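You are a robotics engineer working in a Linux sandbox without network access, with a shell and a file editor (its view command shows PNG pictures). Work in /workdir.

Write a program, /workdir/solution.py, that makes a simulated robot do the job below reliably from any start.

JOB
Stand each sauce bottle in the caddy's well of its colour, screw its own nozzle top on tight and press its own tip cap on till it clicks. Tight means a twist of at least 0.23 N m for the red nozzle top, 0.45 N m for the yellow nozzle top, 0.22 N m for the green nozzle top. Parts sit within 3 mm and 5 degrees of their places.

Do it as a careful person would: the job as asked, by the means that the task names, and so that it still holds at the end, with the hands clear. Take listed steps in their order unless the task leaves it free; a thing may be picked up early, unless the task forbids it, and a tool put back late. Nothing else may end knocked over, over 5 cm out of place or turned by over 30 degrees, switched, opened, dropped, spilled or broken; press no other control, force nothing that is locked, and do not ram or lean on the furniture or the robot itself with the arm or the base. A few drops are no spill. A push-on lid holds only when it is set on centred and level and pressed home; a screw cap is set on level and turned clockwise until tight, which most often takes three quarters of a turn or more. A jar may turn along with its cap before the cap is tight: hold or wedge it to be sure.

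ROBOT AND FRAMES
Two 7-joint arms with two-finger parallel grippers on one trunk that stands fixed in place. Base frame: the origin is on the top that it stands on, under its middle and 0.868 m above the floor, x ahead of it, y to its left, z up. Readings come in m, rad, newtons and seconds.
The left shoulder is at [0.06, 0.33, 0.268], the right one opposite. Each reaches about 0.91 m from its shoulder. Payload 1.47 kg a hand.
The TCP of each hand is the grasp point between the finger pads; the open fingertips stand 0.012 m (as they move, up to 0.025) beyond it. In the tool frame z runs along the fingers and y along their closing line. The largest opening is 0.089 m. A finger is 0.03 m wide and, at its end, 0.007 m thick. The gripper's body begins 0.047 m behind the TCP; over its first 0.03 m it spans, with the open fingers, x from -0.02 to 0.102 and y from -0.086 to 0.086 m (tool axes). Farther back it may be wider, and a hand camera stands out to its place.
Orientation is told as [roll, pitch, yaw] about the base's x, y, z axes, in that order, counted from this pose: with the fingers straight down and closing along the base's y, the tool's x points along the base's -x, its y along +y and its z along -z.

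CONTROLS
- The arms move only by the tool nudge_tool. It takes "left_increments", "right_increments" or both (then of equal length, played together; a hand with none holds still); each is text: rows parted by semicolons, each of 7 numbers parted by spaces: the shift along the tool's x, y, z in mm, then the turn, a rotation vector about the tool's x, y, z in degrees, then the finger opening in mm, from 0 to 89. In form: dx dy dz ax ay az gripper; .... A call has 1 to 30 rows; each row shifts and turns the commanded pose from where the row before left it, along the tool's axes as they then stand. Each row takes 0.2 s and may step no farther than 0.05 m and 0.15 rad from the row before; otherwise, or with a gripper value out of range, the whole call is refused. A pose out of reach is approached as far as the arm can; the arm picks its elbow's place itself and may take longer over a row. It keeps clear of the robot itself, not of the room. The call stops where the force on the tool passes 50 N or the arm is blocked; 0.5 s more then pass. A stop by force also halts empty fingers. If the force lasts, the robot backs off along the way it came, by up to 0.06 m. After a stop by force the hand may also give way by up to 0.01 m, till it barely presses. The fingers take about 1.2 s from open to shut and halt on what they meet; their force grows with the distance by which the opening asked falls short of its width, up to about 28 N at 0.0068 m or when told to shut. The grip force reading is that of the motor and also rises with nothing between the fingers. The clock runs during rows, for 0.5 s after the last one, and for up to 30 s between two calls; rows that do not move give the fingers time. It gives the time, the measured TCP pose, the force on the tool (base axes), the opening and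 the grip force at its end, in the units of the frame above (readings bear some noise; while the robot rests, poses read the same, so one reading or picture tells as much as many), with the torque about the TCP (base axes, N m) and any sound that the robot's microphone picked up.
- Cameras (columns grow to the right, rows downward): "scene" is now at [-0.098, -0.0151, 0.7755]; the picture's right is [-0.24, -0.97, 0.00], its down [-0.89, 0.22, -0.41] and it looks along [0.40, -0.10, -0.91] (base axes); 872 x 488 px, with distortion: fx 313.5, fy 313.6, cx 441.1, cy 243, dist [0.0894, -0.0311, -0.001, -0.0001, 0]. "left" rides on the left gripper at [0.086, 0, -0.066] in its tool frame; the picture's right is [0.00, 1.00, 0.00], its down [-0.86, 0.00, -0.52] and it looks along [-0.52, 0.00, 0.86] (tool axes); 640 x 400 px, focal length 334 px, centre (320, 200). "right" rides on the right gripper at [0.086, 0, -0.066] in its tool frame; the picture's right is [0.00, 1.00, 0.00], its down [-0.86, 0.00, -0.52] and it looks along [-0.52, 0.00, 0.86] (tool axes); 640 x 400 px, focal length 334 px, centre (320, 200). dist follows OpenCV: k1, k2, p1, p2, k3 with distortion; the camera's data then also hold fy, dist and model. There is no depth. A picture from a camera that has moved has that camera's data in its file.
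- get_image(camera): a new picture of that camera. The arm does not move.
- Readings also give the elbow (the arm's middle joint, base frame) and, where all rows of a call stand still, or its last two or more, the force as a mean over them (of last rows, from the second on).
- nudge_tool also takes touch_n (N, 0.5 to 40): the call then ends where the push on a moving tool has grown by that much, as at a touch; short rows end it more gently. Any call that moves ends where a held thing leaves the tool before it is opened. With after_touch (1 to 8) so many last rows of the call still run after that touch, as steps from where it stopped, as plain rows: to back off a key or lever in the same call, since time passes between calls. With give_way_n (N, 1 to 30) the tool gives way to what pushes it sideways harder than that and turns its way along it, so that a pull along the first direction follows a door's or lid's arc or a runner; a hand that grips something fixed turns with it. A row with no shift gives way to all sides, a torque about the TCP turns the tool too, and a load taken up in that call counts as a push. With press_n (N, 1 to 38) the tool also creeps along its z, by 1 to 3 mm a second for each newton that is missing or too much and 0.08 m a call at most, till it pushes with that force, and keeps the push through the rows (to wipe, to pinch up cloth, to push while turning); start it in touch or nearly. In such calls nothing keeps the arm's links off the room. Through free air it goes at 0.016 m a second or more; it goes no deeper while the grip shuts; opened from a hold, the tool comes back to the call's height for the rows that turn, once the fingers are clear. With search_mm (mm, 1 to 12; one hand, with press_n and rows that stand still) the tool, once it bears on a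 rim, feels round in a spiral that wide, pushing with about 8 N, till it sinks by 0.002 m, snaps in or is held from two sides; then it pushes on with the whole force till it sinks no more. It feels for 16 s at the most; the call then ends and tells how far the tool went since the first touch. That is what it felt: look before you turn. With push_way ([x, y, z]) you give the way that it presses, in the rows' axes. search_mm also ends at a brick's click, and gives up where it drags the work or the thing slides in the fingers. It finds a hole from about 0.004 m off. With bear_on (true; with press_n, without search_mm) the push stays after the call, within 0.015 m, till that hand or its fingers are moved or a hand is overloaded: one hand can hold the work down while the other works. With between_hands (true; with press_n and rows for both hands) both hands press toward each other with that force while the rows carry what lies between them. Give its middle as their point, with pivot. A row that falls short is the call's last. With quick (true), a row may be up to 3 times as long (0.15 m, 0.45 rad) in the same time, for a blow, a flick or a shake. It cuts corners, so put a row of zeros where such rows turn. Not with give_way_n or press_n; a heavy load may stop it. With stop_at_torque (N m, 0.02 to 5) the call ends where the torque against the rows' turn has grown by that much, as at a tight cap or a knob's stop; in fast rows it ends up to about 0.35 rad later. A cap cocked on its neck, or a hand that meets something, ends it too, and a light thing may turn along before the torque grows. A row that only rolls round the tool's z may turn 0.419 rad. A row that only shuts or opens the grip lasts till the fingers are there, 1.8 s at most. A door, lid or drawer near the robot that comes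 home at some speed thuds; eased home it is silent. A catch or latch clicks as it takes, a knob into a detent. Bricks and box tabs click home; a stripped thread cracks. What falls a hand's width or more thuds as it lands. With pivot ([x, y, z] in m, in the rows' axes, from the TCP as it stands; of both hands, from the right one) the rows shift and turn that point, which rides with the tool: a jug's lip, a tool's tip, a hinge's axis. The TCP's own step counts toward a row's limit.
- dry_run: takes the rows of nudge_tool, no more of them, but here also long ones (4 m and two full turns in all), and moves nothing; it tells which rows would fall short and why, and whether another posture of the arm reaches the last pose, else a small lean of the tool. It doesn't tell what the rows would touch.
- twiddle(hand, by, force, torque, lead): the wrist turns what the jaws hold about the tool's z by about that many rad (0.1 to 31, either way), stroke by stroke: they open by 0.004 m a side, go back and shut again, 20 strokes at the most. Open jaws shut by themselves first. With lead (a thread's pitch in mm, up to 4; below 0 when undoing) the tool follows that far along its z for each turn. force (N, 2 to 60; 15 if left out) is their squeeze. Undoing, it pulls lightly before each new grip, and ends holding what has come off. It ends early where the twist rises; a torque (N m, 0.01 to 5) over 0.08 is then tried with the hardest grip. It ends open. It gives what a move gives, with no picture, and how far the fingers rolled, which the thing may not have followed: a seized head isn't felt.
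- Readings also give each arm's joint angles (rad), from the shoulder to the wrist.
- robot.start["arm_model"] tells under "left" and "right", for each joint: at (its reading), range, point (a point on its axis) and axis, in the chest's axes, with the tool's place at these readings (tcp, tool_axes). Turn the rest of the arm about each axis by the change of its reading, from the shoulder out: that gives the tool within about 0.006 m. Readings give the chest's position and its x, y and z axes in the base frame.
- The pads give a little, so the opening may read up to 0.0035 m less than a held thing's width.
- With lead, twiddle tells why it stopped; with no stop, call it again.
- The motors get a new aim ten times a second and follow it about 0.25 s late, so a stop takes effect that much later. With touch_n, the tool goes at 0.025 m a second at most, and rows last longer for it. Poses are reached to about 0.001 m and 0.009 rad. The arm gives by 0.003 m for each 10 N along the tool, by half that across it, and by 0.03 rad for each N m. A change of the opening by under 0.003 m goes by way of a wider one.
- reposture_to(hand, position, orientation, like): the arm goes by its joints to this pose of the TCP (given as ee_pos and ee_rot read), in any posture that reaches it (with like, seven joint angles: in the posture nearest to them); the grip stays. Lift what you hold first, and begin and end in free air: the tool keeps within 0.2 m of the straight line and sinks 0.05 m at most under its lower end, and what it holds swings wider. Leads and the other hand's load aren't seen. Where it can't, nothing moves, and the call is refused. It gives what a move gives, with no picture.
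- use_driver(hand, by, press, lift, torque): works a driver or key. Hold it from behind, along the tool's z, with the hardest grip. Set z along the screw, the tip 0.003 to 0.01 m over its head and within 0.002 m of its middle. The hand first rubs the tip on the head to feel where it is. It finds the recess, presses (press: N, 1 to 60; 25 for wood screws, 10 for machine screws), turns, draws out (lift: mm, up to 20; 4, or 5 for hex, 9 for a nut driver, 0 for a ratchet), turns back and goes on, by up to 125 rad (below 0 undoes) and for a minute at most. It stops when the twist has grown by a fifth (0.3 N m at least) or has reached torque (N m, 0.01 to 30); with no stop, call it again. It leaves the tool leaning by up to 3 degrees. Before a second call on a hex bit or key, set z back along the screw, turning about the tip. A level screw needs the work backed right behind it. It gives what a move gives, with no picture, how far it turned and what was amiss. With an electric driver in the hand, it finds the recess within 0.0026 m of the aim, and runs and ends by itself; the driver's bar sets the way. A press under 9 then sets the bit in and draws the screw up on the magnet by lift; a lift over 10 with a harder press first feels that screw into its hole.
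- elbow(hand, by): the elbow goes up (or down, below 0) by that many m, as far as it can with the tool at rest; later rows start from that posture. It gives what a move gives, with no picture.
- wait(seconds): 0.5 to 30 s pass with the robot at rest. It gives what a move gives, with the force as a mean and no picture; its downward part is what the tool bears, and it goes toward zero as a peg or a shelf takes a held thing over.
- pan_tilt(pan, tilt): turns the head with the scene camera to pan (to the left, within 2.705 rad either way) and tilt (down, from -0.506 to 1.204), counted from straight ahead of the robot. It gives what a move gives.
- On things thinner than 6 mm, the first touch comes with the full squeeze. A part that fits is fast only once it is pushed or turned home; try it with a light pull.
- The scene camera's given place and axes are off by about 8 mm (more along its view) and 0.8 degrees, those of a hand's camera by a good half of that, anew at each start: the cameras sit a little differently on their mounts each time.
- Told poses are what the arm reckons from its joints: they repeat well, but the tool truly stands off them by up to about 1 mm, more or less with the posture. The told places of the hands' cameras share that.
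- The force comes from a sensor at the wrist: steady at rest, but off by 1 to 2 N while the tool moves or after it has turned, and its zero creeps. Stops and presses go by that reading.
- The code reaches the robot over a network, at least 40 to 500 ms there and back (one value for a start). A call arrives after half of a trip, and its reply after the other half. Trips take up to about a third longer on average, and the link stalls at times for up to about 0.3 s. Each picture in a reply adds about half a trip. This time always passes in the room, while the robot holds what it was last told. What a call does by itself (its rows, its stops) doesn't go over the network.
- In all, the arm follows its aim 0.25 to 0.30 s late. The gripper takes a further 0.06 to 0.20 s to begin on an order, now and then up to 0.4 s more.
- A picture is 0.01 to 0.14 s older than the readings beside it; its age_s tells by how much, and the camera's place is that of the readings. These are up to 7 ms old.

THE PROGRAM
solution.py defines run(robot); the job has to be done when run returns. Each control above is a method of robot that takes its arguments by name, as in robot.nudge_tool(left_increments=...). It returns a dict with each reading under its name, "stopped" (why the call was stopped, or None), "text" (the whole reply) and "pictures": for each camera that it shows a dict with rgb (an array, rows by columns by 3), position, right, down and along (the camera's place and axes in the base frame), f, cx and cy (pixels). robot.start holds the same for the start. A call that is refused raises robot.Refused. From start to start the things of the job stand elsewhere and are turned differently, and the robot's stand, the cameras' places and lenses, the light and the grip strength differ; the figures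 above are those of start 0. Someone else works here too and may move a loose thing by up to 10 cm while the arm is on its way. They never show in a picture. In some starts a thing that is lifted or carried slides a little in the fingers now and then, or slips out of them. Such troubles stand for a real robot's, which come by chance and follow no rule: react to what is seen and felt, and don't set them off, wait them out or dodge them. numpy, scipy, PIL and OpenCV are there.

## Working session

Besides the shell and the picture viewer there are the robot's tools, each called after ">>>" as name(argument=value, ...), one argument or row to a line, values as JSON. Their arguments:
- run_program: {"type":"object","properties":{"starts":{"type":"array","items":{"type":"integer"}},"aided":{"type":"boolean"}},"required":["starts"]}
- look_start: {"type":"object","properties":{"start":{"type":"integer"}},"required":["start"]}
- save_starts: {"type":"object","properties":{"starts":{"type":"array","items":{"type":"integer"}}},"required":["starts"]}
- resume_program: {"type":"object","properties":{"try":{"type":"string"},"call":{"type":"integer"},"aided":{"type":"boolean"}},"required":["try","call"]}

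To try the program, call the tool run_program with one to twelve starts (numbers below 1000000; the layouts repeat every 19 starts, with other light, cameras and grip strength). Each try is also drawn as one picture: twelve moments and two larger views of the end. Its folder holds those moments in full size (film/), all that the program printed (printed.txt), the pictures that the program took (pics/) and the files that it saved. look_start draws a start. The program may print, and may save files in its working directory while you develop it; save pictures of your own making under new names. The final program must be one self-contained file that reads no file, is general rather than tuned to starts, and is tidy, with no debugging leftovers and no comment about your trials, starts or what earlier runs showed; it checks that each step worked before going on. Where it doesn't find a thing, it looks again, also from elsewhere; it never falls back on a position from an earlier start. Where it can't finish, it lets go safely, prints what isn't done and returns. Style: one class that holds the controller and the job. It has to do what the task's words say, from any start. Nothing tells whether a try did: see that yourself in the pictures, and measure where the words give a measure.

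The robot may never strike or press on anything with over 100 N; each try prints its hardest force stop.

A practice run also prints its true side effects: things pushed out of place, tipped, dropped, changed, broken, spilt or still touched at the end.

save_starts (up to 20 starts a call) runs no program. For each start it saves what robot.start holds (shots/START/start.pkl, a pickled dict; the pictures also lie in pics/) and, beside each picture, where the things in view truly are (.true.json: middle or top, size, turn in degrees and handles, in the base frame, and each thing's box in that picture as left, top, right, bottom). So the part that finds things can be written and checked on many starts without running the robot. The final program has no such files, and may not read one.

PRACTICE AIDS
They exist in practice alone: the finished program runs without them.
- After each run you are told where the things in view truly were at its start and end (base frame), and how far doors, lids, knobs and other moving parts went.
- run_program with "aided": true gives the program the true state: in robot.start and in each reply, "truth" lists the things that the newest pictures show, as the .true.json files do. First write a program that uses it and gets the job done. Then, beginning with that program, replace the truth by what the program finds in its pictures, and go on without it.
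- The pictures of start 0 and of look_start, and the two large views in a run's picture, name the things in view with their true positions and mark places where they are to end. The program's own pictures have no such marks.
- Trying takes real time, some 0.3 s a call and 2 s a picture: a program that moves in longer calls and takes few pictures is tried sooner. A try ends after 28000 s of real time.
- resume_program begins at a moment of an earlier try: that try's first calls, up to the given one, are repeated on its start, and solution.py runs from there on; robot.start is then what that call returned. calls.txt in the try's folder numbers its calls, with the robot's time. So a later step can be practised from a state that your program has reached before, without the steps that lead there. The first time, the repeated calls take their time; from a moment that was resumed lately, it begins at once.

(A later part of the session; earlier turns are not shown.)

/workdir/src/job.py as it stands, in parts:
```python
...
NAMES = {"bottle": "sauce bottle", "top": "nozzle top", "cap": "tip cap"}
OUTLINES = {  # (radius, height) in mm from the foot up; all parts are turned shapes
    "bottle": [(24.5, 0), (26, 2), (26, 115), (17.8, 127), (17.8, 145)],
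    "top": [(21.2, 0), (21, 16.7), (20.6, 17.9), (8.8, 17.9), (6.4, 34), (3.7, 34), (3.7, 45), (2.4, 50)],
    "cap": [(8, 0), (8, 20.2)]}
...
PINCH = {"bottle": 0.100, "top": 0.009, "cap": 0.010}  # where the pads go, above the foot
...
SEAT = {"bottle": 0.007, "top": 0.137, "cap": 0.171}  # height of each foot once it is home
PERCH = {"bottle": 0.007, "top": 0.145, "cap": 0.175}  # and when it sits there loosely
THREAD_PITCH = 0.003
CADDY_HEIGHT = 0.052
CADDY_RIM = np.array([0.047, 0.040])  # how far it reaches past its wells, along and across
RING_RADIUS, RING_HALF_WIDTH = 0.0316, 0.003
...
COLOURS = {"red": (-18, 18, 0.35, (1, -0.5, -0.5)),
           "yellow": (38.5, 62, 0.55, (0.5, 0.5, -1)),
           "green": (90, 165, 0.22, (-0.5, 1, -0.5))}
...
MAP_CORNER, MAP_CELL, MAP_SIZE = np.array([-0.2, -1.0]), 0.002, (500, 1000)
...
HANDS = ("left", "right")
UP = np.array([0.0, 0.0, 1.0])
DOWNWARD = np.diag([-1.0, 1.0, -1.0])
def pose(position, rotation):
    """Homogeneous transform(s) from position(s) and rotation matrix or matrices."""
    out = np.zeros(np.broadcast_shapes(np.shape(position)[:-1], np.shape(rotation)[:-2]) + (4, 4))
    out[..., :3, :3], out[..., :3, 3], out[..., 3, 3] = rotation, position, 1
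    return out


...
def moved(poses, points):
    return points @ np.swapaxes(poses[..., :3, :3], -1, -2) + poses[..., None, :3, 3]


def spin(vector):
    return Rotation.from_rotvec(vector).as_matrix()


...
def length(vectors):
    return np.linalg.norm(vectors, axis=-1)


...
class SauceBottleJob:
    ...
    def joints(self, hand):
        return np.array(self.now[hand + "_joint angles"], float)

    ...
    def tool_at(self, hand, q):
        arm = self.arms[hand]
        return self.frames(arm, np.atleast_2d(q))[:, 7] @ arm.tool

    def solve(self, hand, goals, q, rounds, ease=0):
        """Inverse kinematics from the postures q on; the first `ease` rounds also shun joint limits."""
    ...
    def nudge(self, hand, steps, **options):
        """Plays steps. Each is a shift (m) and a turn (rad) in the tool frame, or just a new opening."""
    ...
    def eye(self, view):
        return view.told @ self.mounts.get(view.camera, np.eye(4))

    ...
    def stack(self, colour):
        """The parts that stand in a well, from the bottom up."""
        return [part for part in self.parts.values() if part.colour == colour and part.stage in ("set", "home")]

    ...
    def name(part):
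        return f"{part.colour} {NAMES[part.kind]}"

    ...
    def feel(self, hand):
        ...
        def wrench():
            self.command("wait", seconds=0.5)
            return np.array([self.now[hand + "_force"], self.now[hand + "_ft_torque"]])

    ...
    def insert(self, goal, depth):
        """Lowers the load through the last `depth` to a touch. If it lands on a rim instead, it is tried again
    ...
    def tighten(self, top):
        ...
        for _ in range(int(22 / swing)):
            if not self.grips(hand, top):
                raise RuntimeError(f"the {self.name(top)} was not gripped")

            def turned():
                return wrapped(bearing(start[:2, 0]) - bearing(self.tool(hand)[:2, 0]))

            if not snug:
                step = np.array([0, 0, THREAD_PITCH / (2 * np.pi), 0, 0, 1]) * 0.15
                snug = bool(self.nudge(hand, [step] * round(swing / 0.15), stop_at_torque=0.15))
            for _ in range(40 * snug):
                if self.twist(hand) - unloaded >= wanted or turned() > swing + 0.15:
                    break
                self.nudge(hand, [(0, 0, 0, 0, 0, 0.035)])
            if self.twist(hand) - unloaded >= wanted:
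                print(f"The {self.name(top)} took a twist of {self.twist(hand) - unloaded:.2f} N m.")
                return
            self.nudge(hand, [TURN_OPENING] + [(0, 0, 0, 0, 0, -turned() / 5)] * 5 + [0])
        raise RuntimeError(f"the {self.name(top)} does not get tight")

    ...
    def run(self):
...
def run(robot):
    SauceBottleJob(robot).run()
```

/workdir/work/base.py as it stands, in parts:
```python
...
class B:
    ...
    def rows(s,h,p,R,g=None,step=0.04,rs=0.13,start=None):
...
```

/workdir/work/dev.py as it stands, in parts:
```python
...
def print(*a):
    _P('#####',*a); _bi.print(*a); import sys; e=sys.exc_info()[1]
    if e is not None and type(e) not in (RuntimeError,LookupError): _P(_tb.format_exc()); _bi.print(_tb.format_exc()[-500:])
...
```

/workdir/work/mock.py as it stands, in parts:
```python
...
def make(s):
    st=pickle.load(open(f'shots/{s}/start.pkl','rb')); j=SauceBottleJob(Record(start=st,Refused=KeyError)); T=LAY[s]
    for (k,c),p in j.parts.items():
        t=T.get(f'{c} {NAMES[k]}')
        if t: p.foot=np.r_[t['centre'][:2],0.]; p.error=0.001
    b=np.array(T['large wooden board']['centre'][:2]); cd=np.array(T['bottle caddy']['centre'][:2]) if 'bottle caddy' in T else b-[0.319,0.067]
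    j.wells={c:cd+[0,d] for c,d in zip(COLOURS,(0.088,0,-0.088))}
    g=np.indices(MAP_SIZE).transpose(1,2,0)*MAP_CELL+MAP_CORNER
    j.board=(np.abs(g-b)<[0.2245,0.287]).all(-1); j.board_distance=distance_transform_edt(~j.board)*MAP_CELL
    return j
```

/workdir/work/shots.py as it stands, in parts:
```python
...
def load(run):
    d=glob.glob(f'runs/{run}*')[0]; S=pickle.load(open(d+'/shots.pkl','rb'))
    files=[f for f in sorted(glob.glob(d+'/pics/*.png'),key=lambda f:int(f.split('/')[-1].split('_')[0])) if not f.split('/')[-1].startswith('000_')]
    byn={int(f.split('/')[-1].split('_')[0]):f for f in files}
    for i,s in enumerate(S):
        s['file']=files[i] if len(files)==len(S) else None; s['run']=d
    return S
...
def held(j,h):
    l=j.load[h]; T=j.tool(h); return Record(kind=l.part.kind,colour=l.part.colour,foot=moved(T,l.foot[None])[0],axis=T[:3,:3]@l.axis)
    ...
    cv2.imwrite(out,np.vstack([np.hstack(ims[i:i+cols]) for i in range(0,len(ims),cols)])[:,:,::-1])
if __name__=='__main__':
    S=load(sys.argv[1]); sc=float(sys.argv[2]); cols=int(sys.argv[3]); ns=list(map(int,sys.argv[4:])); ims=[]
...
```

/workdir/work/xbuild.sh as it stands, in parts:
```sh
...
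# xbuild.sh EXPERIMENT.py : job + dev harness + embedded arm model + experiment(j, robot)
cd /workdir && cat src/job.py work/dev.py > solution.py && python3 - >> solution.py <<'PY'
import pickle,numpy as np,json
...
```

```bash
cd /workdir && python - <<'E'
p='src/job.py'; s=open(p).read()
def rep(a,b):
    global s
    assert s.count(a)==1,(s.count(a),a); s=s.replace(a,b)
rep('''                step = np.array([0, 0, THREAD_PITCH / (2 * np.pi), 0, 0, 1]) * 0.15
                snug = bool(self.nudge(hand, [step] * round(swing / 0.15), stop_at_torque=0.15))
''','''                step = np.array([0, 0, THREAD_PITCH / (2 * np.pi), 0, 0, 1]) * TURN_STEP
                snug = bool(self.nudge(hand, [step] * round(swing / TURN_STEP), stop_at_torque=0.15))
''')
rep('''THREAD_PITCH = 0.003
''','''THREAD_PITCH = 0.003
TURN_STEP = 0.075  # rad a row: slow enough that the arm's lag does not overtighten a top
''')
open(p,'w').write(s)
E
python - <<'E'
import pickle,numpy as np
L=pickle.load(open('/workdir/work/lay.pkl','rb'))
N=[f'{c} {k}' for c in('red','yellow','green') for k in('sauce bottle','nozzle top','tip cap')]
print([n for n in N])
P=[]
for s in range(19):
    T=L[s]; b=np.array(T['large wooden board']['centre'][:2]); cd=b-[0.319,0.067]
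    p=np.array([np.array(T[n]['centre'][:2]) if n in T else [np.nan]*2 for n in N]); P.append(p-cd)
    print(s,np.round(cd,2),' '.join(f'({x:5.2f},{y:5.2f})' for x,y in p-cd), 'minbase %.3f'%np.nanmin(np.hypot(*(p-[.06,-.33]).T)),'minpole %.3f'%np.nanmin(np.hypot(*p.T)))
P=np.array(P); print(np.round(np.nanmean(P,0),3)); print(np.round(np.nanmin(P,0),3)); print(np.round(np.nanmax(P,0),3))
D=np.linalg.norm(P[:,:,None]-P[:,None],axis=-1); print(np.round(np.nanmin(D,0),3))
E
```

```text
['red sauce bottle', 'red nozzle top', 'red tip cap', 'yellow sauce bottle', 'yellow nozzle top', 'yellow tip cap', 'green sauce bottle', 'green nozzle top', 'green tip cap']
0 [ 0.24 -0.18] (-0.02,-0.20) (-0.09, 0.33) ( 0.01,-0.36) ( 0.04, 0.32) (-0.13,-0.28) (-0.03, 0.46) (-0.07, 0.20) ( 0.06,-0.41) ( 0.06,-0.30) minbase 0.134 minpole 0.170
1 [ 0.29 -0.33] ( 0.00,-0.20) ( 0.06, 0.42) (-0.06,-0.27) (-0.14, 0.12) (-0.21,-0.16) ( 0.05, 0.20) (-0.15, 0.23) (-0.12,-0.06) (-0.00,-0.30) minbase 0.122 minpole 0.166
2 [ 0.28 -0.33] (-0.06,-0.21) (-0.06, 0.25) (-0.01,-0.30) ( 0.02, 0.21) (-0.11,-0.08) (-0.10, 0.06) (-0.06, 0.42) (-0.05,-0.41) (-0.24,-0.24) minbase 0.136 minpole 0.241
3 [ 0.29 -0.18] (-0.11,-0.02) (-0.06, 0.22) (-0.11,-0.26) (-0.10, 0.08) (-0.07,-0.20) (-0.19, 0.09) (-0.11, 0.30) (-0.03,-0.28) ( 0.07,-0.17) minbase 0.162 minpole 0.131
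4 [ 0.29 -0.18] ( 0.04,-0.21) (-0.03, 0.26) ( 0.02,-0.35) (-0.15, 0.08) (-0.09,-0.28) (-0.11, 0.14) ( 0.10, 0.41) (-0.10,-0.16) (-0.07,-0.39) minbase 0.125 minpole 0.173
5 [ 0.29 -0.23] (-0.15, 0.05) (-0.10, 0.17) (-0.12,-0.08) ( 0.03, 0.33) (-0.07,-0.34) (-0.08,-0.03) (-0.12, 0.36) (-0.01,-0.47) (-0.02,-0.22) minbase 0.108 minpole 0.197
6 [ 0.28 -0.23] (-0.15,-0.01) (-0.14, 0.14) (-0.12,-0.25) (-0.08, 0.30) (-0.03,-0.37) ( 0.05, 0.39) (-0.02, 0.38) ( 0.07,-0.37) ( 0.02,-0.28) minbase 0.115 minpole 0.173
7 [ 0.28 -0.33] ( 0.05,-0.19) ( 0.00, 0.21) (-0.11,-0.09) (-0.20, 0.25) (-0.15,-0.42) (-0.07, 0.36) (-0.09, 0.24) (-0.10,-0.26) (-0.02,-0.26) minbase 0.146 minpole 0.112
8 [ 0.28 -0.28] ( 0.02,-0.18) (-0.20, 0.34) (-0.04,-0.27) ( 0.00, 0.23) ( 0.05,-0.32) (-0.09, 0.15) (-0.10, 0.06) (-0.10,-0.05) (-0.09,-0.16) minbase 0.122 minpole 0.108
9 [ 0.29 -0.23] ( 0.02,-0.19) (-0.15, 0.30) ( 0.08,-0.32) (-0.22, 0.11) (-0.14,-0.01) (-0.11, 0.17) (-0.13, 0.08) ( 0.01,-0.41) (-0.11,-0.14) minbase 0.123 minpole 0.139
10 [ 0.28 -0.23] (-0.11, 0.02) ( 0.03, 0.20) ( 0.01,-0.31) (-0.15, 0.20) (-0.14,-0.39) (-0.12, 0.30) (-0.05, 0.21) ( 0.11,-0.30) (-0.07,-0.11) minbase 0.151 minpole 0.138
11 [ 0.29 -0.23] (-0.11, 0.02) (-0.05, 0.27) (-0.10,-0.29) (-0.14, 0.11) (-0.03,-0.46) (-0.05, 0.42) ( 0.05, 0.29) ( 0.02,-0.27) ( 0.09,-0.29) minbase 0.166 minpole 0.189
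12 [ 0.29 -0.23] ( 0.04,-0.21) (-0.14, 0.30) (  nan,  nan) ( 0.04, 0.22) (-0.12,-0.11) ( 0.01, 0.32) (-0.14,-0.04) (-0.08,-0.23) (-0.18,-0.28) minbase 0.108 minpole 0.161
13 [ 0.29 -0.18] (-0.11,-0.16) (-0.11, 0.27) ( 0.03,-0.39) ( 0.05, 0.31) (  nan,  nan) (-0.12, 0.18) (-0.15, 0.04) (-0.17,-0.25) (-0.06,-0.27) minbase 0.111 minpole 0.168
14 [ 0.28 -0.23] (-0.07,-0.18) (-0.03, 0.24) (-0.13,-0.02) (-0.16, 0.32) (-0.05,-0.31) (-0.13, 0.21) (-0.20, 0.16) (-0.16,-0.25) (-0.17,-0.40) minbase 0.123 minpole 0.108
15 [ 0.24 -0.18] (-0.18,-0.02) (-0.13, 0.06) (-0.12,-0.06) ( 0.01, 0.27) (-0.02,-0.37) (-0.07, 0.11) (-0.07, 0.28) ( 0.04,-0.46) (-0.02,-0.45) minbase 0.109 minpole 0.164
16 [ 0.29 -0.23] (-0.04,-0.21) (-0.20, 0.30) ( 0.06,-0.19) ( 0.01, 0.23) (-0.14,-0.30) ( 0.01, 0.35) (-0.12,-0.08) (-0.20,-0.20) ( 0.06,-0.38) minbase 0.109 minpole 0.116
17 [ 0.29 -0.23] (-0.14, 0.03) (-0.08, 0.43) ( 0.08,-0.27) ( 0.05, 0.33) (-0.03,-0.29) ( 0.07, 0.41) (-0.11, 0.24) (-0.07,-0.20) (-0.11,-0.28) minbase 0.154 minpole 0.176
18 [ 0.29 -0.33] (-0.02,-0.21) (-0.02, 0.42) ( 0.04,-0.32) ( 0.04, 0.24) (-0.11,-0.08) ( 0.05, 0.35) (-0.05, 0.21) (-0.03,-0.34) ( 0.07,-0.37) minbase 0.135 minpole 0.260
[[-0.058 -0.12 ]
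 [-0.079  0.269]
 [-0.032 -0.245]
 [-0.055  0.224]
 [-0.088 -0.263]
 [-0.055  0.243]
 [-0.085  0.21 ]
 [-0.048 -0.283]
 [-0.043 -0.278]]
[[-0.181 -0.214]
 [-0.198  0.057]
 [-0.128 -0.389]
 [-0.216  0.077]
 [-0.21  -0.455]
 [-0.187 -0.034]
 [-0.201 -0.079]
 [-0.197 -0.475]
 [-0.236 -0.451]]
[[ 0.048  0.045]
 [ 0.057  0.427]
 [ 0.083 -0.025]
 [ 0.05   0.329]
 [ 0.052 -0.009]
 [ 0.066  0.458]
 [ 0.1    0.424]
 [ 0.106 -0.049]
 [ 0.085 -0.106]]
[[0.    0.093 0.073 0.093 0.127 0.102 0.155 0.111 0.098]
 [0.093 0.    0.114 0.086 0.307 0.077 0.084 0.404 0.324]
 [0.073 0.114 0.    0.347 0.074 0.06  0.201 0.066 0.06 ]
 [0.093 0.086 0.347 0.    0.14  0.071 0.085 0.178 0.272]
 [0.127 0.307 0.074 0.14  0.    0.138 0.076 0.083 0.079]
 [0.102 0.077 0.06  0.071 0.138 0.    0.069 0.203 0.195]
 [0.155 0.084 0.201 0.085 0.076 0.069 0.    0.113 0.218]
 [0.111 0.404 0.066 0.178 0.083 0.203 0.113 0.    0.057]
 [0.098 0.324 0.06  0.272 0.079 0.195 0.218 0.057 0.   ]]
```

```bash
cd /workdir && cat > work/fullmock.py <<'E'
"""Kinematic mock of a whole run on random layouts (planning only). usage: fullmock.py first last [v]"""
import os; os.environ['OMP_NUM_THREADS']=os.environ['OPENBLAS_NUM_THREADS']='1'
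import sys,pickle,time,traceback,numpy as np
sys.path.insert(0,os.environ.get('SRC','src'))
import job as J
from job import *
LAY=pickle.load(open('work/lay.pkl','rb')); V=len(sys.argv)>3
KEYS=[(k,c) for c in COLOURS for k in OUTLINES]; RAD=dict(bottle=.026,top=.0215,cap=.008)
def rel(s,k,c):
    T=LAY[s]; t=T.get(f'{c} {NAMES[k]}'); return None if not t else np.array(t['centre'][:2])-T['large wooden board']['centre'][:2]+[0.319,0.067]
SAMP={key:[p for p in (rel(s,*key) for s in range(19)) if p is not None] for key in KEYS}
def layout(seed):
    g=np.random.default_rng(seed); cd=np.array([g.choice([.235,.285,.335],p=[.25,.7,.05]),g.choice([-.13,-.18,-.23,-.28,-.33,-.38],p=[.04,.25,.3,.15,.22,.04])]); out={}
    for i in g.permutation(9):
        key=KEYS[i]; r=RAD[key[0]]
        while True:
            d=SAMP[key][g.integers(len(SAMP[key]))]+g.normal(size=2)*.05; p=cd+d
            if not(-.24<d[0]<.11 and abs(d[1])<.48 and p[0]>.04 and p[1]>-.77): continue
            if np.hypot(*np.maximum(np.abs(d)-[.04,.135],0))<r+.035: continue
            if np.hypot(*np.maximum(np.abs(d-[.319,.067])-[.2245,.287],0))<r+.02: continue
            if min(np.hypot(*(p-b)) for b in([.06,-.33],[.06,.33],[0,0]))<max(.105,r+.09): continue
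            if all(np.hypot(*(p-q[:2]))>r+RAD[k[0]]+.035 for k,q in out.items()): break
        out[key]=np.r_[p,0]
    return cd,out
class Refused(Exception): pass
class Sim:
    Refused=Refused
    def __init__(s,seed):
        s.start=pickle.load(open(f'shots/{seed%19}/start.pkl','rb')); s.cd,feet=layout(seed); s.true={k:pose(f,np.eye(3)) for k,f in feet.items()}
        s.q={h:np.array(s.start[h+'_joint angles']) for h in HANDS}; s.w={h:.089 for h in HANDS}; s.held={h:None for h in HANDS}; s.t=0; s.turn={c:0 for c in COLOURS}; s.tw=0
        s.wells={c:s.cd+[0,d] for c,d in zip(COLOURS,(.088,0,-.088))}
    def T(s,h): return s.j.tool_at(h,s.q[h])[0]
    def reply(s,stopped=None,text=''):
        o=dict(t=s.t,stopped=stopped,text=text)
        for h in HANDS:
            T=s.T(h); o.update({h+'_ee_pos':T[:3,3],h+'_ee_rot':Rotation.from_matrix(T[:3,:3]@DOWNWARD).as_euler('xyz'),h+'_joint angles':s.q[h],h+'_width':s.w[h],h+'_force':[0,0,0],h+'_ft_torque':[0,0,s.tw]})
            if s.held[h] and s.held[h][1] is not None: s.true[s.held[h][0]]=T@s.held[h][1]
        return o
    def wait(s,seconds): s.t+=seconds; return s.reply()
    def dry_run(s,**k): return dict(text='')
    def reposture_to(s,hand,like,**k): s.q[hand]=np.array(like); s.t+=2.5; return s.reply()
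    def nudge_tool(s,touch_n=None,press_n=None,stop_at_torque=None,**k):
        (name,rows),=k.items(); h=name.split('_')[0]; T=s.T(h); s.t+=.8; s.tw=0
        for r in np.array([r.split() for r in rows.split(';')],float):
            T=T@pose(r[:3]/1000,spin(np.radians(r[3:6]))); s.q[h]=s.j.solve(h,T[None],s.q[h][None],4)[0][0]; s.t+=.2
            if r[6]>0: s.w[h]=r[6]/1000; s.held[h]=None
            elif not s.held[h]:
                pad=moved(T,np.array([[0,0,.01]]))[0]; d={k:length(pad-P[:3,3]-P[:3,2]*PINCH[k[0]]) for k,P in s.true.items()}; k=min(d,key=d.get); s.w[h]=0
                if d[k]<.03:
                    P=s.true[k]; fixed=length(P[:2,3]-s.wells[k[1]])<.01; s.held[h]=(k,None if fixed else np.linalg.inv(T)@P); s.w[h]=2*RAD[k[0]]
            if s.held[h]:
                k,G=s.held[h]
                if G is None and k[0]=='top':
                    s.turn[k[1]]+=np.radians(r[5]); s.tw=.05+1.9*max(0,s.turn[k[1]]-11); s.true[k][2,3]=.145-.008*min(1,s.turn[k[1]]/11)
                    if stop_at_torque and s.tw>.2: return s.reply('torque')
                elif G is not None:
                    f=(T@G)[:3,3]; over=length(f[:2]-s.wells[k[1]])<.01
                    if touch_n and f[2]<=(PERCH[k[0]] if over else 0)+.001 and (T[:3,:3]@r[:3])[2]<0: return s.reply('touch')
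                    if over and k[0]=='cap' and f[2]<SEAT['cap']+.001: return s.reply(text='heard: snap')
        return s.reply()
class Job(SauceBottleJob):
    def snap(s,c): return None
    def digest(s,c,p): return None
    def gauge(s,h,v): return 0
    def measure(s,c,v):
        for p in s.stack(c): p.foot=s.robot.true[p.kind,c][:3,3].copy()
    def calibrate(s,v):
        s.mounts[s.main]=np.eye(4); g=np.indices(MAP_SIZE).transpose(1,2,0)*MAP_CELL+MAP_CORNER
        s.board=(np.abs(g-s.robot.cd-[.319,.067])<[.2245,.287]).all(-1); s.board_distance=distance_transform_edt(~s.board)*MAP_CELL
    def notice(s,v):
        s.wells=dict(s.robot.wells); out=[p for p in s.parts.values() if p.stage=='loose']
        for p in out:
            P=s.robot.true[p.kind,p.colour]; p.foot,p.axis,p.error,p.sure=P[:3,3]*(1,1,0),UP,.002,True
        return out
LOG=[]
def P(*a):
    m=' '.join(map(str,a)); e=sys.exc_info()[1]
    if e is not None and type(e) not in(RuntimeError,LookupError): m+=traceback.format_exc()
    if 'took a twist' not in m: LOG.append(m)
    if V: print('####',m)
J.print=P
CNT={}
def wrap(n):
    g=getattr(Job,n)
    def w(j,*a,**k):
        CNT[n]=CNT.get(n,0)+1
        if V: print('==',n,*[j.name(x)+str(None if x.foot is None else np.round(x.foot,3)) if hasattr(x,'kind') else x for x in a if isinstance(x,str) or hasattr(x,'kind')],round(j.robot.t),flush=True)
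        return g(j,*a,**k)
    setattr(Job,n,w)
for n in 'make_room relay take set_down stand_bottle set_top hold_bottle press_cap'.split(): wrap(n)
def one(seed):
    LOG.clear(); CNT.clear(); t0=time.process_time(); r=Sim(seed); j=r.j=Job(r)
    if V: print(r.cd,{k:np.round(P[:2,3],3).tolist() for k,P in r.true.items()})
    j.run(); print(seed,r.cd,f'sim {r.t:.0f} cpu {time.process_time()-t0:.0f} down {CNT.get("set_down",0)} room {CNT.get("make_room",0)}',' | '.join(LOG),flush=True); return j
if __name__=='__main__':
    for seed in range(int(sys.argv[1]),int(sys.argv[2])): one(seed)
E
timeout 500 python work/fullmock.py 0 1 v
```

```text
[ 0.285 -0.18 ] {('top', 'yellow'): [0.194, -0.608], ('bottle', 'green'): [0.201, 0.027], ('top', 'green'): [0.085, -0.453], ('cap', 'red'): [0.141, -0.184], ('bottle', 'red'): [0.331, -0.431], ('bottle', 'yellow'): [0.101, -0.09], ('cap', 'yellow'): [0.285, 0.161], ('top', 'red'): [0.137, 0.146], ('cap', 'green'): [0.363, -0.592]}
== relay green nozzle top[ 0.085 -0.453  0.   ] 18
== take green nozzle top[ 0.085 -0.453  0.   ] stand 18
== set_down right 32
== relay red tip cap[ 0.141 -0.184  0.   ] 43
== take red tip cap[ 0.141 -0.184  0.   ] stand 43
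== set_down right 61
== stand_bottle green sauce bottle[0.201 0.027 0.   ] 74
== take green sauce bottle[0.201 0.027 0.   ] mount 74
== set_top green nozzle top[ 0.09  -0.595 -0.   ] 112
== take green nozzle top[ 0.09  -0.595 -0.   ] mount 112
== hold_bottle green 147
#### The green nozzle top took a twist of 0.37 N m.
== press_cap green tip cap[ 0.363 -0.592  0.   ] 253
== take green tip cap[ 0.363 -0.592  0.   ] mount 253
== stand_bottle yellow sauce bottle[ 0.101 -0.09   0.   ] 287
== take yellow sauce bottle[ 0.101 -0.09   0.   ] mount 287
== set_top yellow nozzle top[ 0.194 -0.608  0.   ] 321
== take yellow nozzle top[ 0.194 -0.608  0.   ] mount 321
== hold_bottle yellow 357
#### The yellow nozzle top took a twist of 0.70 N m.
== press_cap yellow tip cap[0.285 0.161 0.   ] 464
== take yellow tip cap[0.285 0.161 0.   ] mount 464
== stand_bottle red sauce bottle[ 0.331 -0.431  0.   ] 498
== take red sauce bottle[ 0.331 -0.431  0.   ] mount 498
== set_top red nozzle top[0.137 0.146 0.   ] 533
== take red nozzle top[0.137 0.146 0.   ] mount 533
== hold_bottle red 566
#### The red nozzle top took a twist of 0.37 N m.
== press_cap red tip cap[ 0.285 -0.655 -0.   ] 662
== take red tip cap[ 0.285 -0.655 -0.   ] mount 662
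#### All done.
0 [ 0.285 -0.18 ] sim 704 cpu 47 down 2 room 0 All done.
```

```bash
cd /workdir; mkdir -p work/s9 && cp src/job.py work/s9/job.py && cp src/job.py work/job_v9.py && cp src/job.py solution.py && (SRC=work/s9 nohup nice -n 19 python work/fullmock.py 1 60 > work/fm1.log 2>&1 &) ; (SRC=work/s9 nohup nice -n 19 python work/fullmock.py 60 120 > work/fm2.log 2>&1 &) ; sleep 2
```

```text
(no output)
```

>>> run_program(
  starts=[112,113,114,115,116,117,118,119,120,121,122,123],
  aided=false,
)

```text
start 112: the program ran to its end; ended at 1246 s after 618 calls; force stops 0; side effects: none; picture: runs/031_start112/film.png
truly, at the start (base frame, m): red sauce bottle middle [0.142, -0.2, 0.073], turned 55.0 degrees; yellow sauce bottle middle [0.334, 0.099, 0.073], turned -175.0 degrees; green sauce bottle middle [0.176, 0.006, 0.073], turned -49.0 degrees; red nozzle top middle [0.206, 0.197, 0.025], turned 120.0 degrees; yellow nozzle top middle [0.254, -0.515, 0.025], turned -61.0 degrees; yellow tip cap middle [0.352, 0.179, 0.011], turned -160.0 degrees; green nozzle top middle [0.215, -0.433, 0.025], turned 37.0 degrees; green tip cap middle [0.175, -0.511, 0.011], turned 9.0 degrees; fork middle [0.498, -0.134, 0.022], turned 20.0 degrees; bottle caddy middle [0.285, -0.23, 0.026], turned -90.0 degrees; fork middle [0.59, -0.021, 0.025], turned 68.0 degrees; slotted spoon middle [0.53, -0.247, 0.022], turned -105.0 degrees; large wooden board middle [0.604, -0.163, 0.006], turned -90.0 degrees; fork middle [0.641, -0.002, 0.022], turned 144.0 degrees; fork middle [0.658, -0.125, 0.022], turned -34.0 degrees
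truly, at the end (base frame, m): red sauce bottle middle [0.286, -0.141, 0.08], turned 60.0 degrees; yellow sauce bottle middle [0.286, -0.23, 0.08], turned -107.0 degrees; green sauce bottle middle [0.287, -0.317, 0.08], turned -81.0 degrees; red nozzle top middle [0.286, -0.141, 0.162], turned 88.0 degrees; red tip cap middle [0.286, -0.141, 0.182], turned 133.0 degrees; yellow nozzle top middle [0.286, -0.23, 0.162], turned 62.0 degrees; yellow tip cap middle [0.286, -0.23, 0.182], turned -130.0 degrees; green nozzle top middle [0.287, -0.317, 0.162], turned 59.0 degrees; green tip cap middle [0.287, -0.317, 0.182], turned -144.0 degrees
The green nozzle top took a twist of 0.37 N m.
Trouble: the green tip cap slipped out.
Trouble: the yellow nozzle top slipped out.
The yellow nozzle top took a twist of 0.72 N m.
The red nozzle top took a twist of 0.38 N m.
All done.

start 113: the program ran to its end; ended at 1065 s after 490 calls; force stops 0; side effects: none; picture: runs/031_start113/film.png
truly, at the start (base frame, m): red sauce bottle middle [0.261, -0.544, 0.073], turned -25.0 degrees; yellow sauce bottle middle [0.321, -0.088, 0.073], turned -80.0 degrees; green sauce bottle middle [0.233, -0.116, 0.073], turned -116.0 degrees; red nozzle top middle [0.261, 0.086, 0.025], turned 9.0 degrees; red tip cap middle [0.323, -0.654, 0.011], turned -157.0 degrees; yellow nozzle top middle [0.171, -0.406, 0.025], turned 143.0 degrees; yellow tip cap middle [0.336, 0.021, 0.011], turned 62.0 degrees; green nozzle top middle [0.258, -0.668, 0.025], turned -97.0 degrees; green tip cap middle [0.358, -0.703, 0.011], turned 14.0 degrees; fork middle [0.59, -0.121, 0.025], turned 68.0 degrees; fork middle [0.498, -0.234, 0.022], turned 20.0 degrees; fork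 middle [0.641, -0.102, 0.022], turned 144.0 degrees; bottle caddy middle [0.285, -0.33, 0.026], turned -90.0 degrees
truly, at the end (base frame, m): red sauce bottle middle [0.285, -0.24, 0.08], turned 88.0 degrees; yellow sauce bottle middle [0.285, -0.329, 0.08], turned -8.0 degrees; green sauce bottle middle [0.284, -0.418, 0.08], turned 169.0 degrees; red nozzle top middle [0.285, -0.24, 0.162], turned 69.0 degrees; red tip cap middle [0.285, -0.24, 0.182], turned -83.0 degrees; yellow nozzle top middle [0.285, -0.329, 0.162], turned -149.0 degrees; yellow tip cap middle [0.285, -0.329, 0.182], turned 91.0 degrees; green nozzle top middle [0.284, -0.418, 0.162], turned 16.0 degrees; green tip cap middle [0.284, -0.418, 0.182], turned 44.0 degrees
The green nozzle top took a twist of 0.37 N m.
The yellow nozzle top took a twist of 0.72 N m.
The red nozzle top took a twist of 0.39 N m.
All done.

start 114: the program ran to its end; ended at 2033 s after 1073 calls; force stops 0; side effects: yellow sauce tip on the floor; picture: runs/031_start114/film.png
truly, at the start (base frame, m): red sauce bottle middle [0.213, -0.375, 0.073], turned -3.0 degrees; yellow sauce bottle middle [0.273, 0.143, 0.073], turned -67.0 degrees; green sauce bottle middle [0.169, 0.017, 0.073], turned 105.0 degrees; red nozzle top middle [0.144, 0.151, 0.025], turned 10.0 degrees; red tip cap middle [0.245, -0.539, 0.011], turned -161.0 degrees; yellow nozzle top middle [0.107, -0.455, 0.025], turned 124.0 degrees; yellow tip cap middle [0.209, 0.278, 0.011], turned 6.0 degrees; green nozzle top middle [0.3, -0.592, 0.025], turned 170.0 degrees; green tip cap middle [0.291, -0.485, 0.011], turned -85.0 degrees; fork middle [0.448, -0.084, 0.022], turned 20.0 degrees; fork middle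 [0.54, 0.029, 0.025], turned 68.0 degrees; slotted spoon middle [0.48, -0.197, 0.022], turned -105.0 degrees; bottle caddy middle [0.235, -0.18, 0.026], turned -90.0 degrees; large wooden board middle [0.555, -0.113, 0.006], turned -90.0 degrees; fork middle [0.591, 0.048, 0.022], turned 144.0 degrees; fork middle [0.608, -0.075, 0.022], turned -34.0 degrees
truly, at the end (base frame, m): red sauce bottle middle [0.237, -0.09, 0.08], turned 107.0 degrees; yellow sauce bottle middle [0.235, -0.182, 0.08], turned -103.0 degrees; green sauce bottle middle [0.237, -0.266, 0.08], turned 78.0 degrees; red nozzle top middle [0.237, -0.09, 0.162], turned 5.0 degrees; red tip cap middle [0.237, -0.09, 0.182], turned -116.0 degrees; yellow nozzle top middle [0.235, -0.182, 0.162], turned -75.0 degrees; green nozzle top middle [0.237, -0.266, 0.162], turned -104.0 degrees; green tip cap middle [0.237, -0.266, 0.182], turned -10.0 degrees
Trouble: the yellow tip cap slipped out.
Trouble: the yellow tip cap was not found.
The green nozzle top took a twist of 0.36 N m.
The yellow nozzle top took a twist of 0.69 N m.
Trouble: the yellow tip cap was not found.
The red nozzle top took a twist of 0.39 N m.
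Trouble: the yellow tip cap was not found.
Not done: yellow tip cap.

start 115: the program ran to its end; ended at 1043 s after 479 calls; force stops 0; side effects: none; picture: runs/031_start115/film.png
truly, at the start (base frame, m): red sauce bottle middle [0.287, -0.527, 0.073], turned -177.0 degrees; yellow sauce bottle middle [0.149, -0.213, 0.073], turned -26.0 degrees; green sauce bottle middle [0.132, -0.1, 0.073], turned -77.0 degrees; red nozzle top middle [0.343, 0.089, 0.025], turned -171.0 degrees; red tip cap middle [0.222, -0.603, 0.011], turned -177.0 degrees; yellow nozzle top middle [0.076, -0.495, 0.025], turned -19.0 degrees; yellow tip cap middle [0.34, -0.135, 0.011], turned 16.0 degrees; green nozzle top middle [0.166, -0.39, 0.025], turned -112.0 degrees; green tip cap middle [0.282, -0.635, 0.011], turned -56.0 degrees; fork middle [0.59, -0.121, 0.025], turned 68.0 degrees; fork middle [0.498, -0.234, 0.022], turned 20.0 degrees; fork middle [0.641, -0.102, 0.022], turned 144.0 degrees; bottle caddy middle [0.285, -0.33, 0.026], turned -90.0 degrees; large wooden board middle [0.604, -0.263, 0.006], turned -90.0 degrees
truly, at the end (base frame, m): red sauce bottle middle [0.287, -0.242, 0.08], turned -77.0 degrees; yellow sauce bottle middle [0.286, -0.328, 0.08], turned -26.0 degrees; green sauce bottle middle [0.286, -0.416, 0.08], turned -110.0 degrees; red nozzle top middle [0.287, -0.242, 0.162], turned -109.0 degrees; red tip cap middle [0.287, -0.242, 0.182], turned -116.0 degrees; yellow nozzle top middle [0.286, -0.328, 0.162], turned 22.0 degrees; yellow tip cap middle [0.286, -0.328, 0.182], turned -13.0 degrees; green nozzle top middle [0.286, -0.416, 0.162], turned -44.0 degrees; green tip cap middle [0.286, -0.416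, 0.182], turned -70.0 degrees
The green nozzle top took a twist of 0.36 N m.
The yellow nozzle top took a twist of 0.71 N m.
The red nozzle top took a twist of 0.43 N m.
All done.

start 116: the program ran to its end; ended at 1129 s after 559 calls; force stops 0; side effects: none; picture: runs/031_start116/film.png
truly, at the start (base frame, m): red sauce bottle middle [0.229, -0.536, 0.073], turned 1.0 degrees; yellow sauce bottle middle [0.304, -0.12, 0.073], turned 103.0 degrees; green sauce bottle middle [0.224, 0.094, 0.073], turned -13.0 degrees; red nozzle top middle [0.226, -0.084, 0.025], turned -29.0 degrees; red tip cap middle [0.274, -0.627, 0.011], turned 2.0 degrees; yellow nozzle top middle [0.178, -0.405, 0.025], turned 32.0 degrees; yellow tip cap middle [0.18, -0.267, 0.011], turned 34.0 degrees; green nozzle top middle [0.232, -0.736, 0.025], turned -9.0 degrees; green tip cap middle [0.049, -0.573, 0.011], turned 171.0 degrees; fork middle [0.59, -0.121, 0.025], turned 68.0 degrees; fork middle [0.498, -0.234, 0.022], turned 20.0 degrees; fork middle [0.641, -0.102, 0.022], turned 144.0 degrees; bottle caddy middle [0.285, -0.33, 0.026], turned -90.0 degrees; large wooden board middle [0.605, -0.263, 0.006], turned -90.0 degrees; fork middle [0.658, -0.225, 0.022], turned -34.0 degrees
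truly, at the end (base frame, m): red sauce bottle middle [0.287, -0.242, 0.08], turned 122.0 degrees; yellow sauce bottle middle [0.287, -0.328, 0.08], turned 77.0 degrees; green sauce bottle middle [0.287, -0.418, 0.08], turned -55.0 degrees; red nozzle top middle [0.287, -0.242, 0.162], turned -5.0 degrees; red tip cap middle [0.287, -0.242, 0.182], turned 32.0 degrees; yellow nozzle top middle [0.287, -0.328, 0.162], turned -86.0 degrees; yellow tip cap middle [0.287, -0.328, 0.182], turned -25.0 degrees; green nozzle top middle [0.287, -0.418, 0.162], turned -15.0 degrees; green tip cap middle [0.287, -0.418, 0.182], turned -144.0 degrees
Trouble: no free way for the left arm.
The green nozzle top took a twist of 0.37 N m.
Trouble: no free way for the left arm.
Trouble: stopped (left hand): the arm was blocked (arm near the robot's body); the commanded pose is now the measured one.
The yellow nozzle top took a twist of 0.74 N m.
The red nozzle top took a twist of 0.38 N m.
All done.

start 117: the program ran to its end; ended at 1124 s after 564 calls; force stops 0; side effects: none; picture: runs/031_start117/film.png
truly, at the start (base frame, m): red sauce bottle middle [0.171, -0.195, 0.073], turned -44.0 degrees; yellow sauce bottle middle [0.184, -0.095, 0.073], turned -169.0 degrees; green sauce bottle middle [0.179, 0.121, 0.073], turned 158.0 degrees; red nozzle top middle [0.226, 0.036, 0.025], turned -90.0 degrees; red tip cap middle [0.175, -0.444, 0.011], turned -179.0 degrees; yellow nozzle top middle [0.218, -0.384, 0.025], turned -8.0 degrees; yellow tip cap middle [0.099, -0.086, 0.011], turned 97.0 degrees; green nozzle top middle [0.258, -0.457, 0.025], turned 104.0 degrees; green tip cap middle [0.353, -0.349, 0.011], turned -90.0 degrees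; fork middle [0.498, -0.084, 0.022], turned 20.0 degrees; bottle caddy middle [0.285, -0.18, 0.026], turned -90.0 degrees; slotted spoon middle [0.53, -0.197, 0.022], turned -105.0 degrees; fork middle [0.59, 0.029, 0.025], turned 68.0 degrees; large wooden board middle [0.604, -0.113, 0.006], turned -90.0 degrees; fork middle [0.641, 0.048, 0.022], turned 144.0 degrees; fork middle [0.658, -0.075, 0.022], turned -34.0 degrees
truly, at the end (base frame, m): red sauce bottle middle [0.284, -0.093, 0.08], turned -41.0 degrees; yellow sauce bottle middle [0.286, -0.18, 0.08], turned -167.0 degrees; green sauce bottle middle [0.285, -0.269, 0.08], turned 101.0 degrees; red nozzle top middle [0.284, -0.093, 0.162], turned -35.0 degrees; red tip cap middle [0.284, -0.093, 0.182], turned -164.0 degrees; yellow nozzle top middle [0.286, -0.18, 0.162], turned 3.0 degrees; yellow tip cap middle [0.286, -0.18, 0.182], turned 82.0 degrees; green nozzle top middle [0.285, -0.269, 0.162], turned -170.0 degrees; green tip cap middle [0.285, -0.269, 0.182], turned -76.0 degrees
The green nozzle top took a twist of 0.37 N m.
The yellow nozzle top took a twist of 0.70 N m.
The red nozzle top took a twist of 0.40 N m.
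All done.

start 118: the program ran to its end; ended at 987 s after 529 calls; force stops 0; side effects: none; picture: runs/031_start118/film.png
truly, at the start (base frame, m): red sauce bottle middle [0.327, -0.394, 0.073], turned 161.0 degrees; yellow sauce bottle middle [0.139, -0.103, 0.073], turned -176.0 degrees; green sauce bottle middle [0.386, 0.227, 0.073], turned -118.0 degrees; red nozzle top middle [0.255, 0.077, 0.025], turned 37.0 degrees; red tip cap middle [0.307, -0.526, 0.011], turned -158.0 degrees; yellow nozzle top middle [0.192, -0.458, 0.025], turned -67.0 degrees; yellow tip cap middle [0.171, -0.04, 0.011], turned 0.0 degrees; green nozzle top middle [0.185, -0.336, 0.025], turned 40.0 degrees; green tip cap middle [0.218, -0.567, 0.011], turned -111.0 degrees; fork middle [0.498, -0.084, 0.022], turned 20.0 degrees; fork middle [0.59, 0.029, 0.025], turned 68.0 degrees; fork middle [0.641, 0.048, 0.022], turned 144.0 degrees; large wooden board middle [0.604, -0.113, 0.006], turned -90.0 degrees; slotted spoon middle [0.53, -0.197, 0.022], turned -105.0 degrees; fork middle [0.658, -0.075, 0.022], turned -34.0 degrees; bottle caddy middle [0.285, -0.18, 0.026], turned -90.0 degrees
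truly, at the end (base frame, m): red sauce bottle middle [0.284, -0.092, 0.08], turned -145.0 degrees; yellow sauce bottle middle [0.287, -0.181, 0.08], turned 145.0 degrees; green sauce bottle middle [0.285, -0.267, 0.08], turned -45.0 degrees; red nozzle top middle [0.284, -0.092, 0.162], turned 89.0 degrees; red tip cap middle [0.284, -0.092, 0.182], turned -53.0 degrees; yellow nozzle top middle [0.287, -0.181, 0.162], turned -98.0 degrees; yellow tip cap middle [0.287, -0.181, 0.182], turned -30.0 degrees; green nozzle top middle [0.285, -0.267, 0.162], turned 81.0 degrees; green tip cap middle [0.285, -0.267, 0.182], turned -55.0 degrees
The green nozzle top took a twist of 0.37 N m.
The yellow nozzle top took a twist of 0.68 N m.
The red nozzle top took a twist of 0.41 N m.
All done.

start 119: the program ran to its end; ended at 1084 s after 511 calls; force stops 0; side effects: none; picture: runs/031_start119/film.png
truly, at the start (base frame, m): red sauce bottle middle [0.136, -0.185, 0.073], turned 6.0 degrees; yellow sauce bottle middle [0.318, 0.096, 0.073], turned -12.0 degrees; green sauce bottle middle [0.161, 0.13, 0.073], turned 33.0 degrees; red nozzle top middle [0.188, -0.058, 0.025], turned 81.0 degrees; red tip cap middle [0.167, -0.314, 0.011], turned 45.0 degrees; yellow nozzle top middle [0.213, -0.569, 0.025], turned 37.0 degrees; yellow tip cap middle [0.201, -0.264, 0.011], turned 7.0 degrees; green nozzle top middle [0.273, -0.705, 0.025], turned 123.0 degrees; green tip cap middle [0.265, -0.448, 0.011], turned 140.0 degrees; fork middle [0.498, -0.134, 0.022], turned 20.0 degrees; fork middle [0.59, -0.021, 0.025], turned 68.0 degrees; bottle caddy middle [0.285, -0.23, 0.026], turned -90.0 degrees; fork middle [0.641, -0.002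, 0.022], turned 144.0 degrees; slotted spoon middle [0.53, -0.247, 0.022], turned -105.0 degrees; large wooden board middle [0.605, -0.163, 0.006], turned -90.0 degrees; fork middle [0.658, -0.125, 0.022], turned -34.0 degrees
truly, at the end (base frame, m): red sauce bottle middle [0.286, -0.141, 0.08], turned 35.0 degrees; yellow sauce bottle middle [0.287, -0.231, 0.08], turned 40.0 degrees; green sauce bottle middle [0.286, -0.317, 0.08], turned 46.0 degrees; red nozzle top middle [0.286, -0.141, 0.162], turned 88.0 degrees; red tip cap middle [0.286, -0.141, 0.182], turned -16.0 degrees; yellow nozzle top middle [0.287, -0.231, 0.162], turned 175.0 degrees; yellow tip cap middle [0.287, -0.231, 0.182], turned -8.0 degrees; green nozzle top middle [0.286, -0.317, 0.162], turned 97.0 degrees; green tip cap middle [0.286, -0.317, 0.182], turned 170.0 degrees
The green nozzle top took a twist of 0.38 N m.
The yellow nozzle top took a twist of 0.69 N m.
The red nozzle top took a twist of 0.39 N m.
All done.

start 120: the program ran to its end; ended at 1052 s after 514 calls; force stops 0; side effects: none; picture: runs/031_start120/film.png
truly, at the start (base frame, m): red sauce bottle middle [0.138, -0.244, 0.073], turned 5.0 degrees; yellow sauce bottle middle [0.208, 0.068, 0.073], turned -11.0 degrees; green sauce bottle middle [0.263, 0.151, 0.073], turned -50.0 degrees; red nozzle top middle [0.149, -0.087, 0.025], turned -161.0 degrees; red tip cap middle [0.168, -0.484, 0.011], turned -26.0 degrees; yellow nozzle top middle [0.253, -0.596, 0.025], turned 168.0 degrees; green nozzle top middle [0.356, -0.597, 0.025], turned 125.0 degrees; green tip cap middle [0.304, -0.505, 0.011], turned 32.0 degrees; fork middle [0.498, -0.134, 0.022], turned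 20.0 degrees; fork middle [0.59, -0.021, 0.025], turned 68.0 degrees; large wooden board middle [0.605, -0.163, 0.006], turned -90.0 degrees; slotted spoon middle [0.53, -0.247, 0.022], turned -105.0 degrees; fork middle [0.641, -0.002, 0.022], turned 144.0 degrees; fork middle [0.658, -0.125, 0.022], turned -34.0 degrees; bottle caddy middle [0.285, -0.23, 0.026], turned -90.0 degrees; spoon middle [0.678, -0.172, 0.018], turned -15.0 degrees
truly, at the end (base frame, m): red sauce bottle middle [0.285, -0.14, 0.08], turned 13.0 degrees; yellow sauce bottle middle [0.287, -0.228, 0.08], turned 19.0 degrees; green sauce bottle middle [0.287, -0.316, 0.08], turned -7.0 degrees; red nozzle top middle [0.285, -0.14, 0.162], turned 168.0 degrees; red tip cap middle [0.285, -0.14, 0.182], turned 53.0 degrees; yellow nozzle top middle [0.287, -0.228, 0.162], turned 140.0 degrees; yellow tip cap middle [0.287, -0.228, 0.182], turned 113.0 degrees; green nozzle top middle [0.287, -0.316, 0.162], turned 133.0 degrees; green tip cap middle [0.287, -0.316, 0.182], turned 32.0 degrees
The green nozzle top took a twist of 0.39 N m.
The yellow nozzle top took a twist of 0.72 N m.
The red nozzle top took a twist of 0.40 N m.
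All done.

start 121: the program ran to its end; ended at 1000 s after 483 calls; force stops 0; side effects: none; picture: runs/031_start121/film.png
truly, at the start (base frame, m): red sauce bottle middle [0.333, -0.523, 0.073], turned -81.0 degrees; yellow sauce bottle middle [0.081, -0.077, 0.073], turned 15.0 degrees; green sauce bottle middle [0.19, -0.09, 0.073], turned -179.0 degrees; red nozzle top middle [0.286, -0.116, 0.025], turned -48.0 degrees; red tip cap middle [0.177, -0.418, 0.011], turned -24.0 degrees; yellow nozzle top middle [0.132, -0.747, 0.025], turned -53.0 degrees; yellow tip cap middle [0.216, 0.032, 0.011], turned -136.0 degrees; green nozzle top middle [0.183, -0.591, 0.025], turned 167.0 degrees; green tip cap middle [0.264, -0.592, 0.011], turned -174.0 degrees; fork middle [0.59, -0.121, 0.025], turned 68.0 degrees; fork middle [0.498, -0.234, 0.022], turned 20.0 degrees; fork middle [0.641, -0.102, 0.022], turned 144.0 degrees; large wooden board middle [0.605, -0.263, 0.006], turned -90.0 degrees; fork middle [0.658, -0.225, 0.022], turned -34.0 degrees; slotted spoon middle [0.53, -0.347, 0.022], turned -105.0 degrees; bottle caddy middle [0.285, -0.33, 0.026], turned -90.0 degrees
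truly, at the end (base frame, m): red sauce bottle middle [0.286, -0.241, 0.08], turned -47.0 degrees; yellow sauce bottle middle [0.287, -0.329, 0.08], turned -52.0 degrees; green sauce bottle middle [0.284, -0.418, 0.08], turned 119.0 degrees; red nozzle top middle [0.286, -0.241, 0.162], turned 7.0 degrees; red tip cap middle [0.286, -0.241, 0.182], turned 36.0 degrees; yellow nozzle top middle [0.287, -0.329, 0.162], turned 45.0 degrees; yellow tip cap middle [0.287, -0.329, 0.182], turned -166.0 degrees; green nozzle top middle [0.284, -0.418, 0.162], turned -155.0 degrees; green tip cap middle [0.284, -0.418, 0.182], turned 172.0 degrees
The green nozzle top took a twist of 0.36 N m.
The yellow nozzle top took a twist of 0.71 N m.
The red nozzle top took a twist of 0.41 N m.
All done.

start 122: the program ran to its end; ended at 986 s after 545 calls; force stops 0; side effects: none; picture: runs/031_start122/film.png
truly, at the start (base frame, m): red sauce bottle middle [0.307, -0.461, 0.073], turned -94.0 degrees; yellow sauce bottle middle [0.288, -0.049, 0.073], turned 116.0 degrees; green sauce bottle middle [0.187, -0.216, 0.073], turned -26.0 degrees; red nozzle top middle [0.087, 0.064, 0.025], turned 10.0 degrees; red tip cap middle [0.249, -0.546, 0.011], turned 124.0 degrees; yellow nozzle top middle [0.337, -0.6, 0.025], turned -18.0 degrees; yellow tip cap middle [0.192, -0.126, 0.011], turned -152.0 degrees; green nozzle top middle [0.182, -0.329, 0.025], turned 21.0 degrees; green tip cap middle [0.191, -0.44, 0.011], turned -35.0 degrees; fork middle [0.498, -0.184, 0.022], turned 20.0 degrees; fork middle [0.59, -0.071, 0.025], turned 68.0 degrees; bottle caddy middle [0.285, -0.28, 0.026], turned -90.0 degrees; fork middle [0.641, -0.052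, 0.022], turned 144.0 degrees; large wooden board middle [0.604, -0.213, 0.006], turned -90.0 degrees; slotted spoon middle [0.53, -0.297, 0.022], turned -105.0 degrees; fork middle [0.658, -0.175, 0.022], turned -34.0 degrees
truly, at the end (base frame, m): red sauce bottle middle [0.284, -0.193, 0.08], turned 6.0 degrees; yellow sauce bottle middle [0.286, -0.279, 0.08], turned 56.0 degrees; green sauce bottle middle [0.286, -0.367, 0.08], turned -3.0 degrees; red nozzle top middle [0.284, -0.193, 0.162], turned 70.0 degrees; red tip cap middle [0.284, -0.193, 0.182], turned 141.0 degrees; yellow nozzle top middle [0.286, -0.279, 0.162], turned 6.0 degrees; yellow tip cap middle [0.286, -0.279, 0.182], turned -178.0 degrees; green nozzle top middle [0.286, -0.367, 0.162], turned -88.0 degrees; green tip cap middle [0.286, -0.367, 0.182], turned -5.0 degrees
The green nozzle top took a twist of 0.37 N m.
The yellow nozzle top took a twist of 0.71 N m.
The red nozzle top took a twist of 0.42 N m.
All done.

start 123: the program ran to its end; ended at 1065 s after 597 calls; force stops 0; side effects: none; picture: runs/031_start123/film.png
truly, at the start (base frame, m): red sauce bottle middle [0.31, -0.425, 0.073], turned -98.0 degrees; yellow sauce bottle middle [0.07, -0.12, 0.073], turned 79.0 degrees; green sauce bottle middle [0.16, -0.153, 0.073], turned -96.0 degrees; red nozzle top middle [0.132, 0.068, 0.025], turned -57.0 degrees; red tip cap middle [0.368, -0.547, 0.011], turned -102.0 degrees; yellow nozzle top middle [0.144, -0.239, 0.025], turned -45.0 degrees; yellow tip cap middle [0.176, -0.059, 0.011], turned -140.0 degrees; green nozzle top middle [0.297, -0.636, 0.025], turned 66.0 degrees; green tip cap middle [0.176, -0.37, 0.011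], turned 174.0 degrees; fork middle [0.498, -0.134, 0.022], turned 20.0 degrees; fork middle [0.59, -0.021, 0.025], turned 68.0 degrees; large wooden board middle [0.605, -0.163, 0.006], turned -90.0 degrees; slotted spoon middle [0.53, -0.247, 0.022], turned -105.0 degrees; fork middle [0.641, -0.002, 0.022], turned 144.0 degrees; fork middle [0.658, -0.125, 0.022], turned -34.0 degrees; bottle caddy middle [0.285, -0.23, 0.026], turned -90.0 degrees
truly, at the end (base frame, m): red sauce bottle middle [0.287, -0.141, 0.08], turned -17.0 degrees; yellow sauce bottle middle [0.284, -0.231, 0.08], turned 73.0 degrees; green sauce bottle middle [0.286, -0.316, 0.08], turned -84.0 degrees; red nozzle top middle [0.287, -0.141, 0.162], turned 18.0 degrees; red tip cap middle [0.287, -0.141, 0.182], turned -27.0 degrees; yellow nozzle top middle [0.284, -0.231, 0.162], turned -122.0 degrees; yellow tip cap middle [0.284, -0.231, 0.182], turned -170.0 degrees; green nozzle top middle [0.286, -0.316, 0.162], turned 99.0 degrees; green tip cap middle [0.286, -0.316, 0.182], turned 145.0 degrees
Trouble: the yellow nozzle top slipped out.
The green nozzle top took a twist of 0.36 N m.
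The yellow nozzle top took a twist of 0.74 N m.
The red nozzle top took a twist of 0.39 N m.
All done.
```

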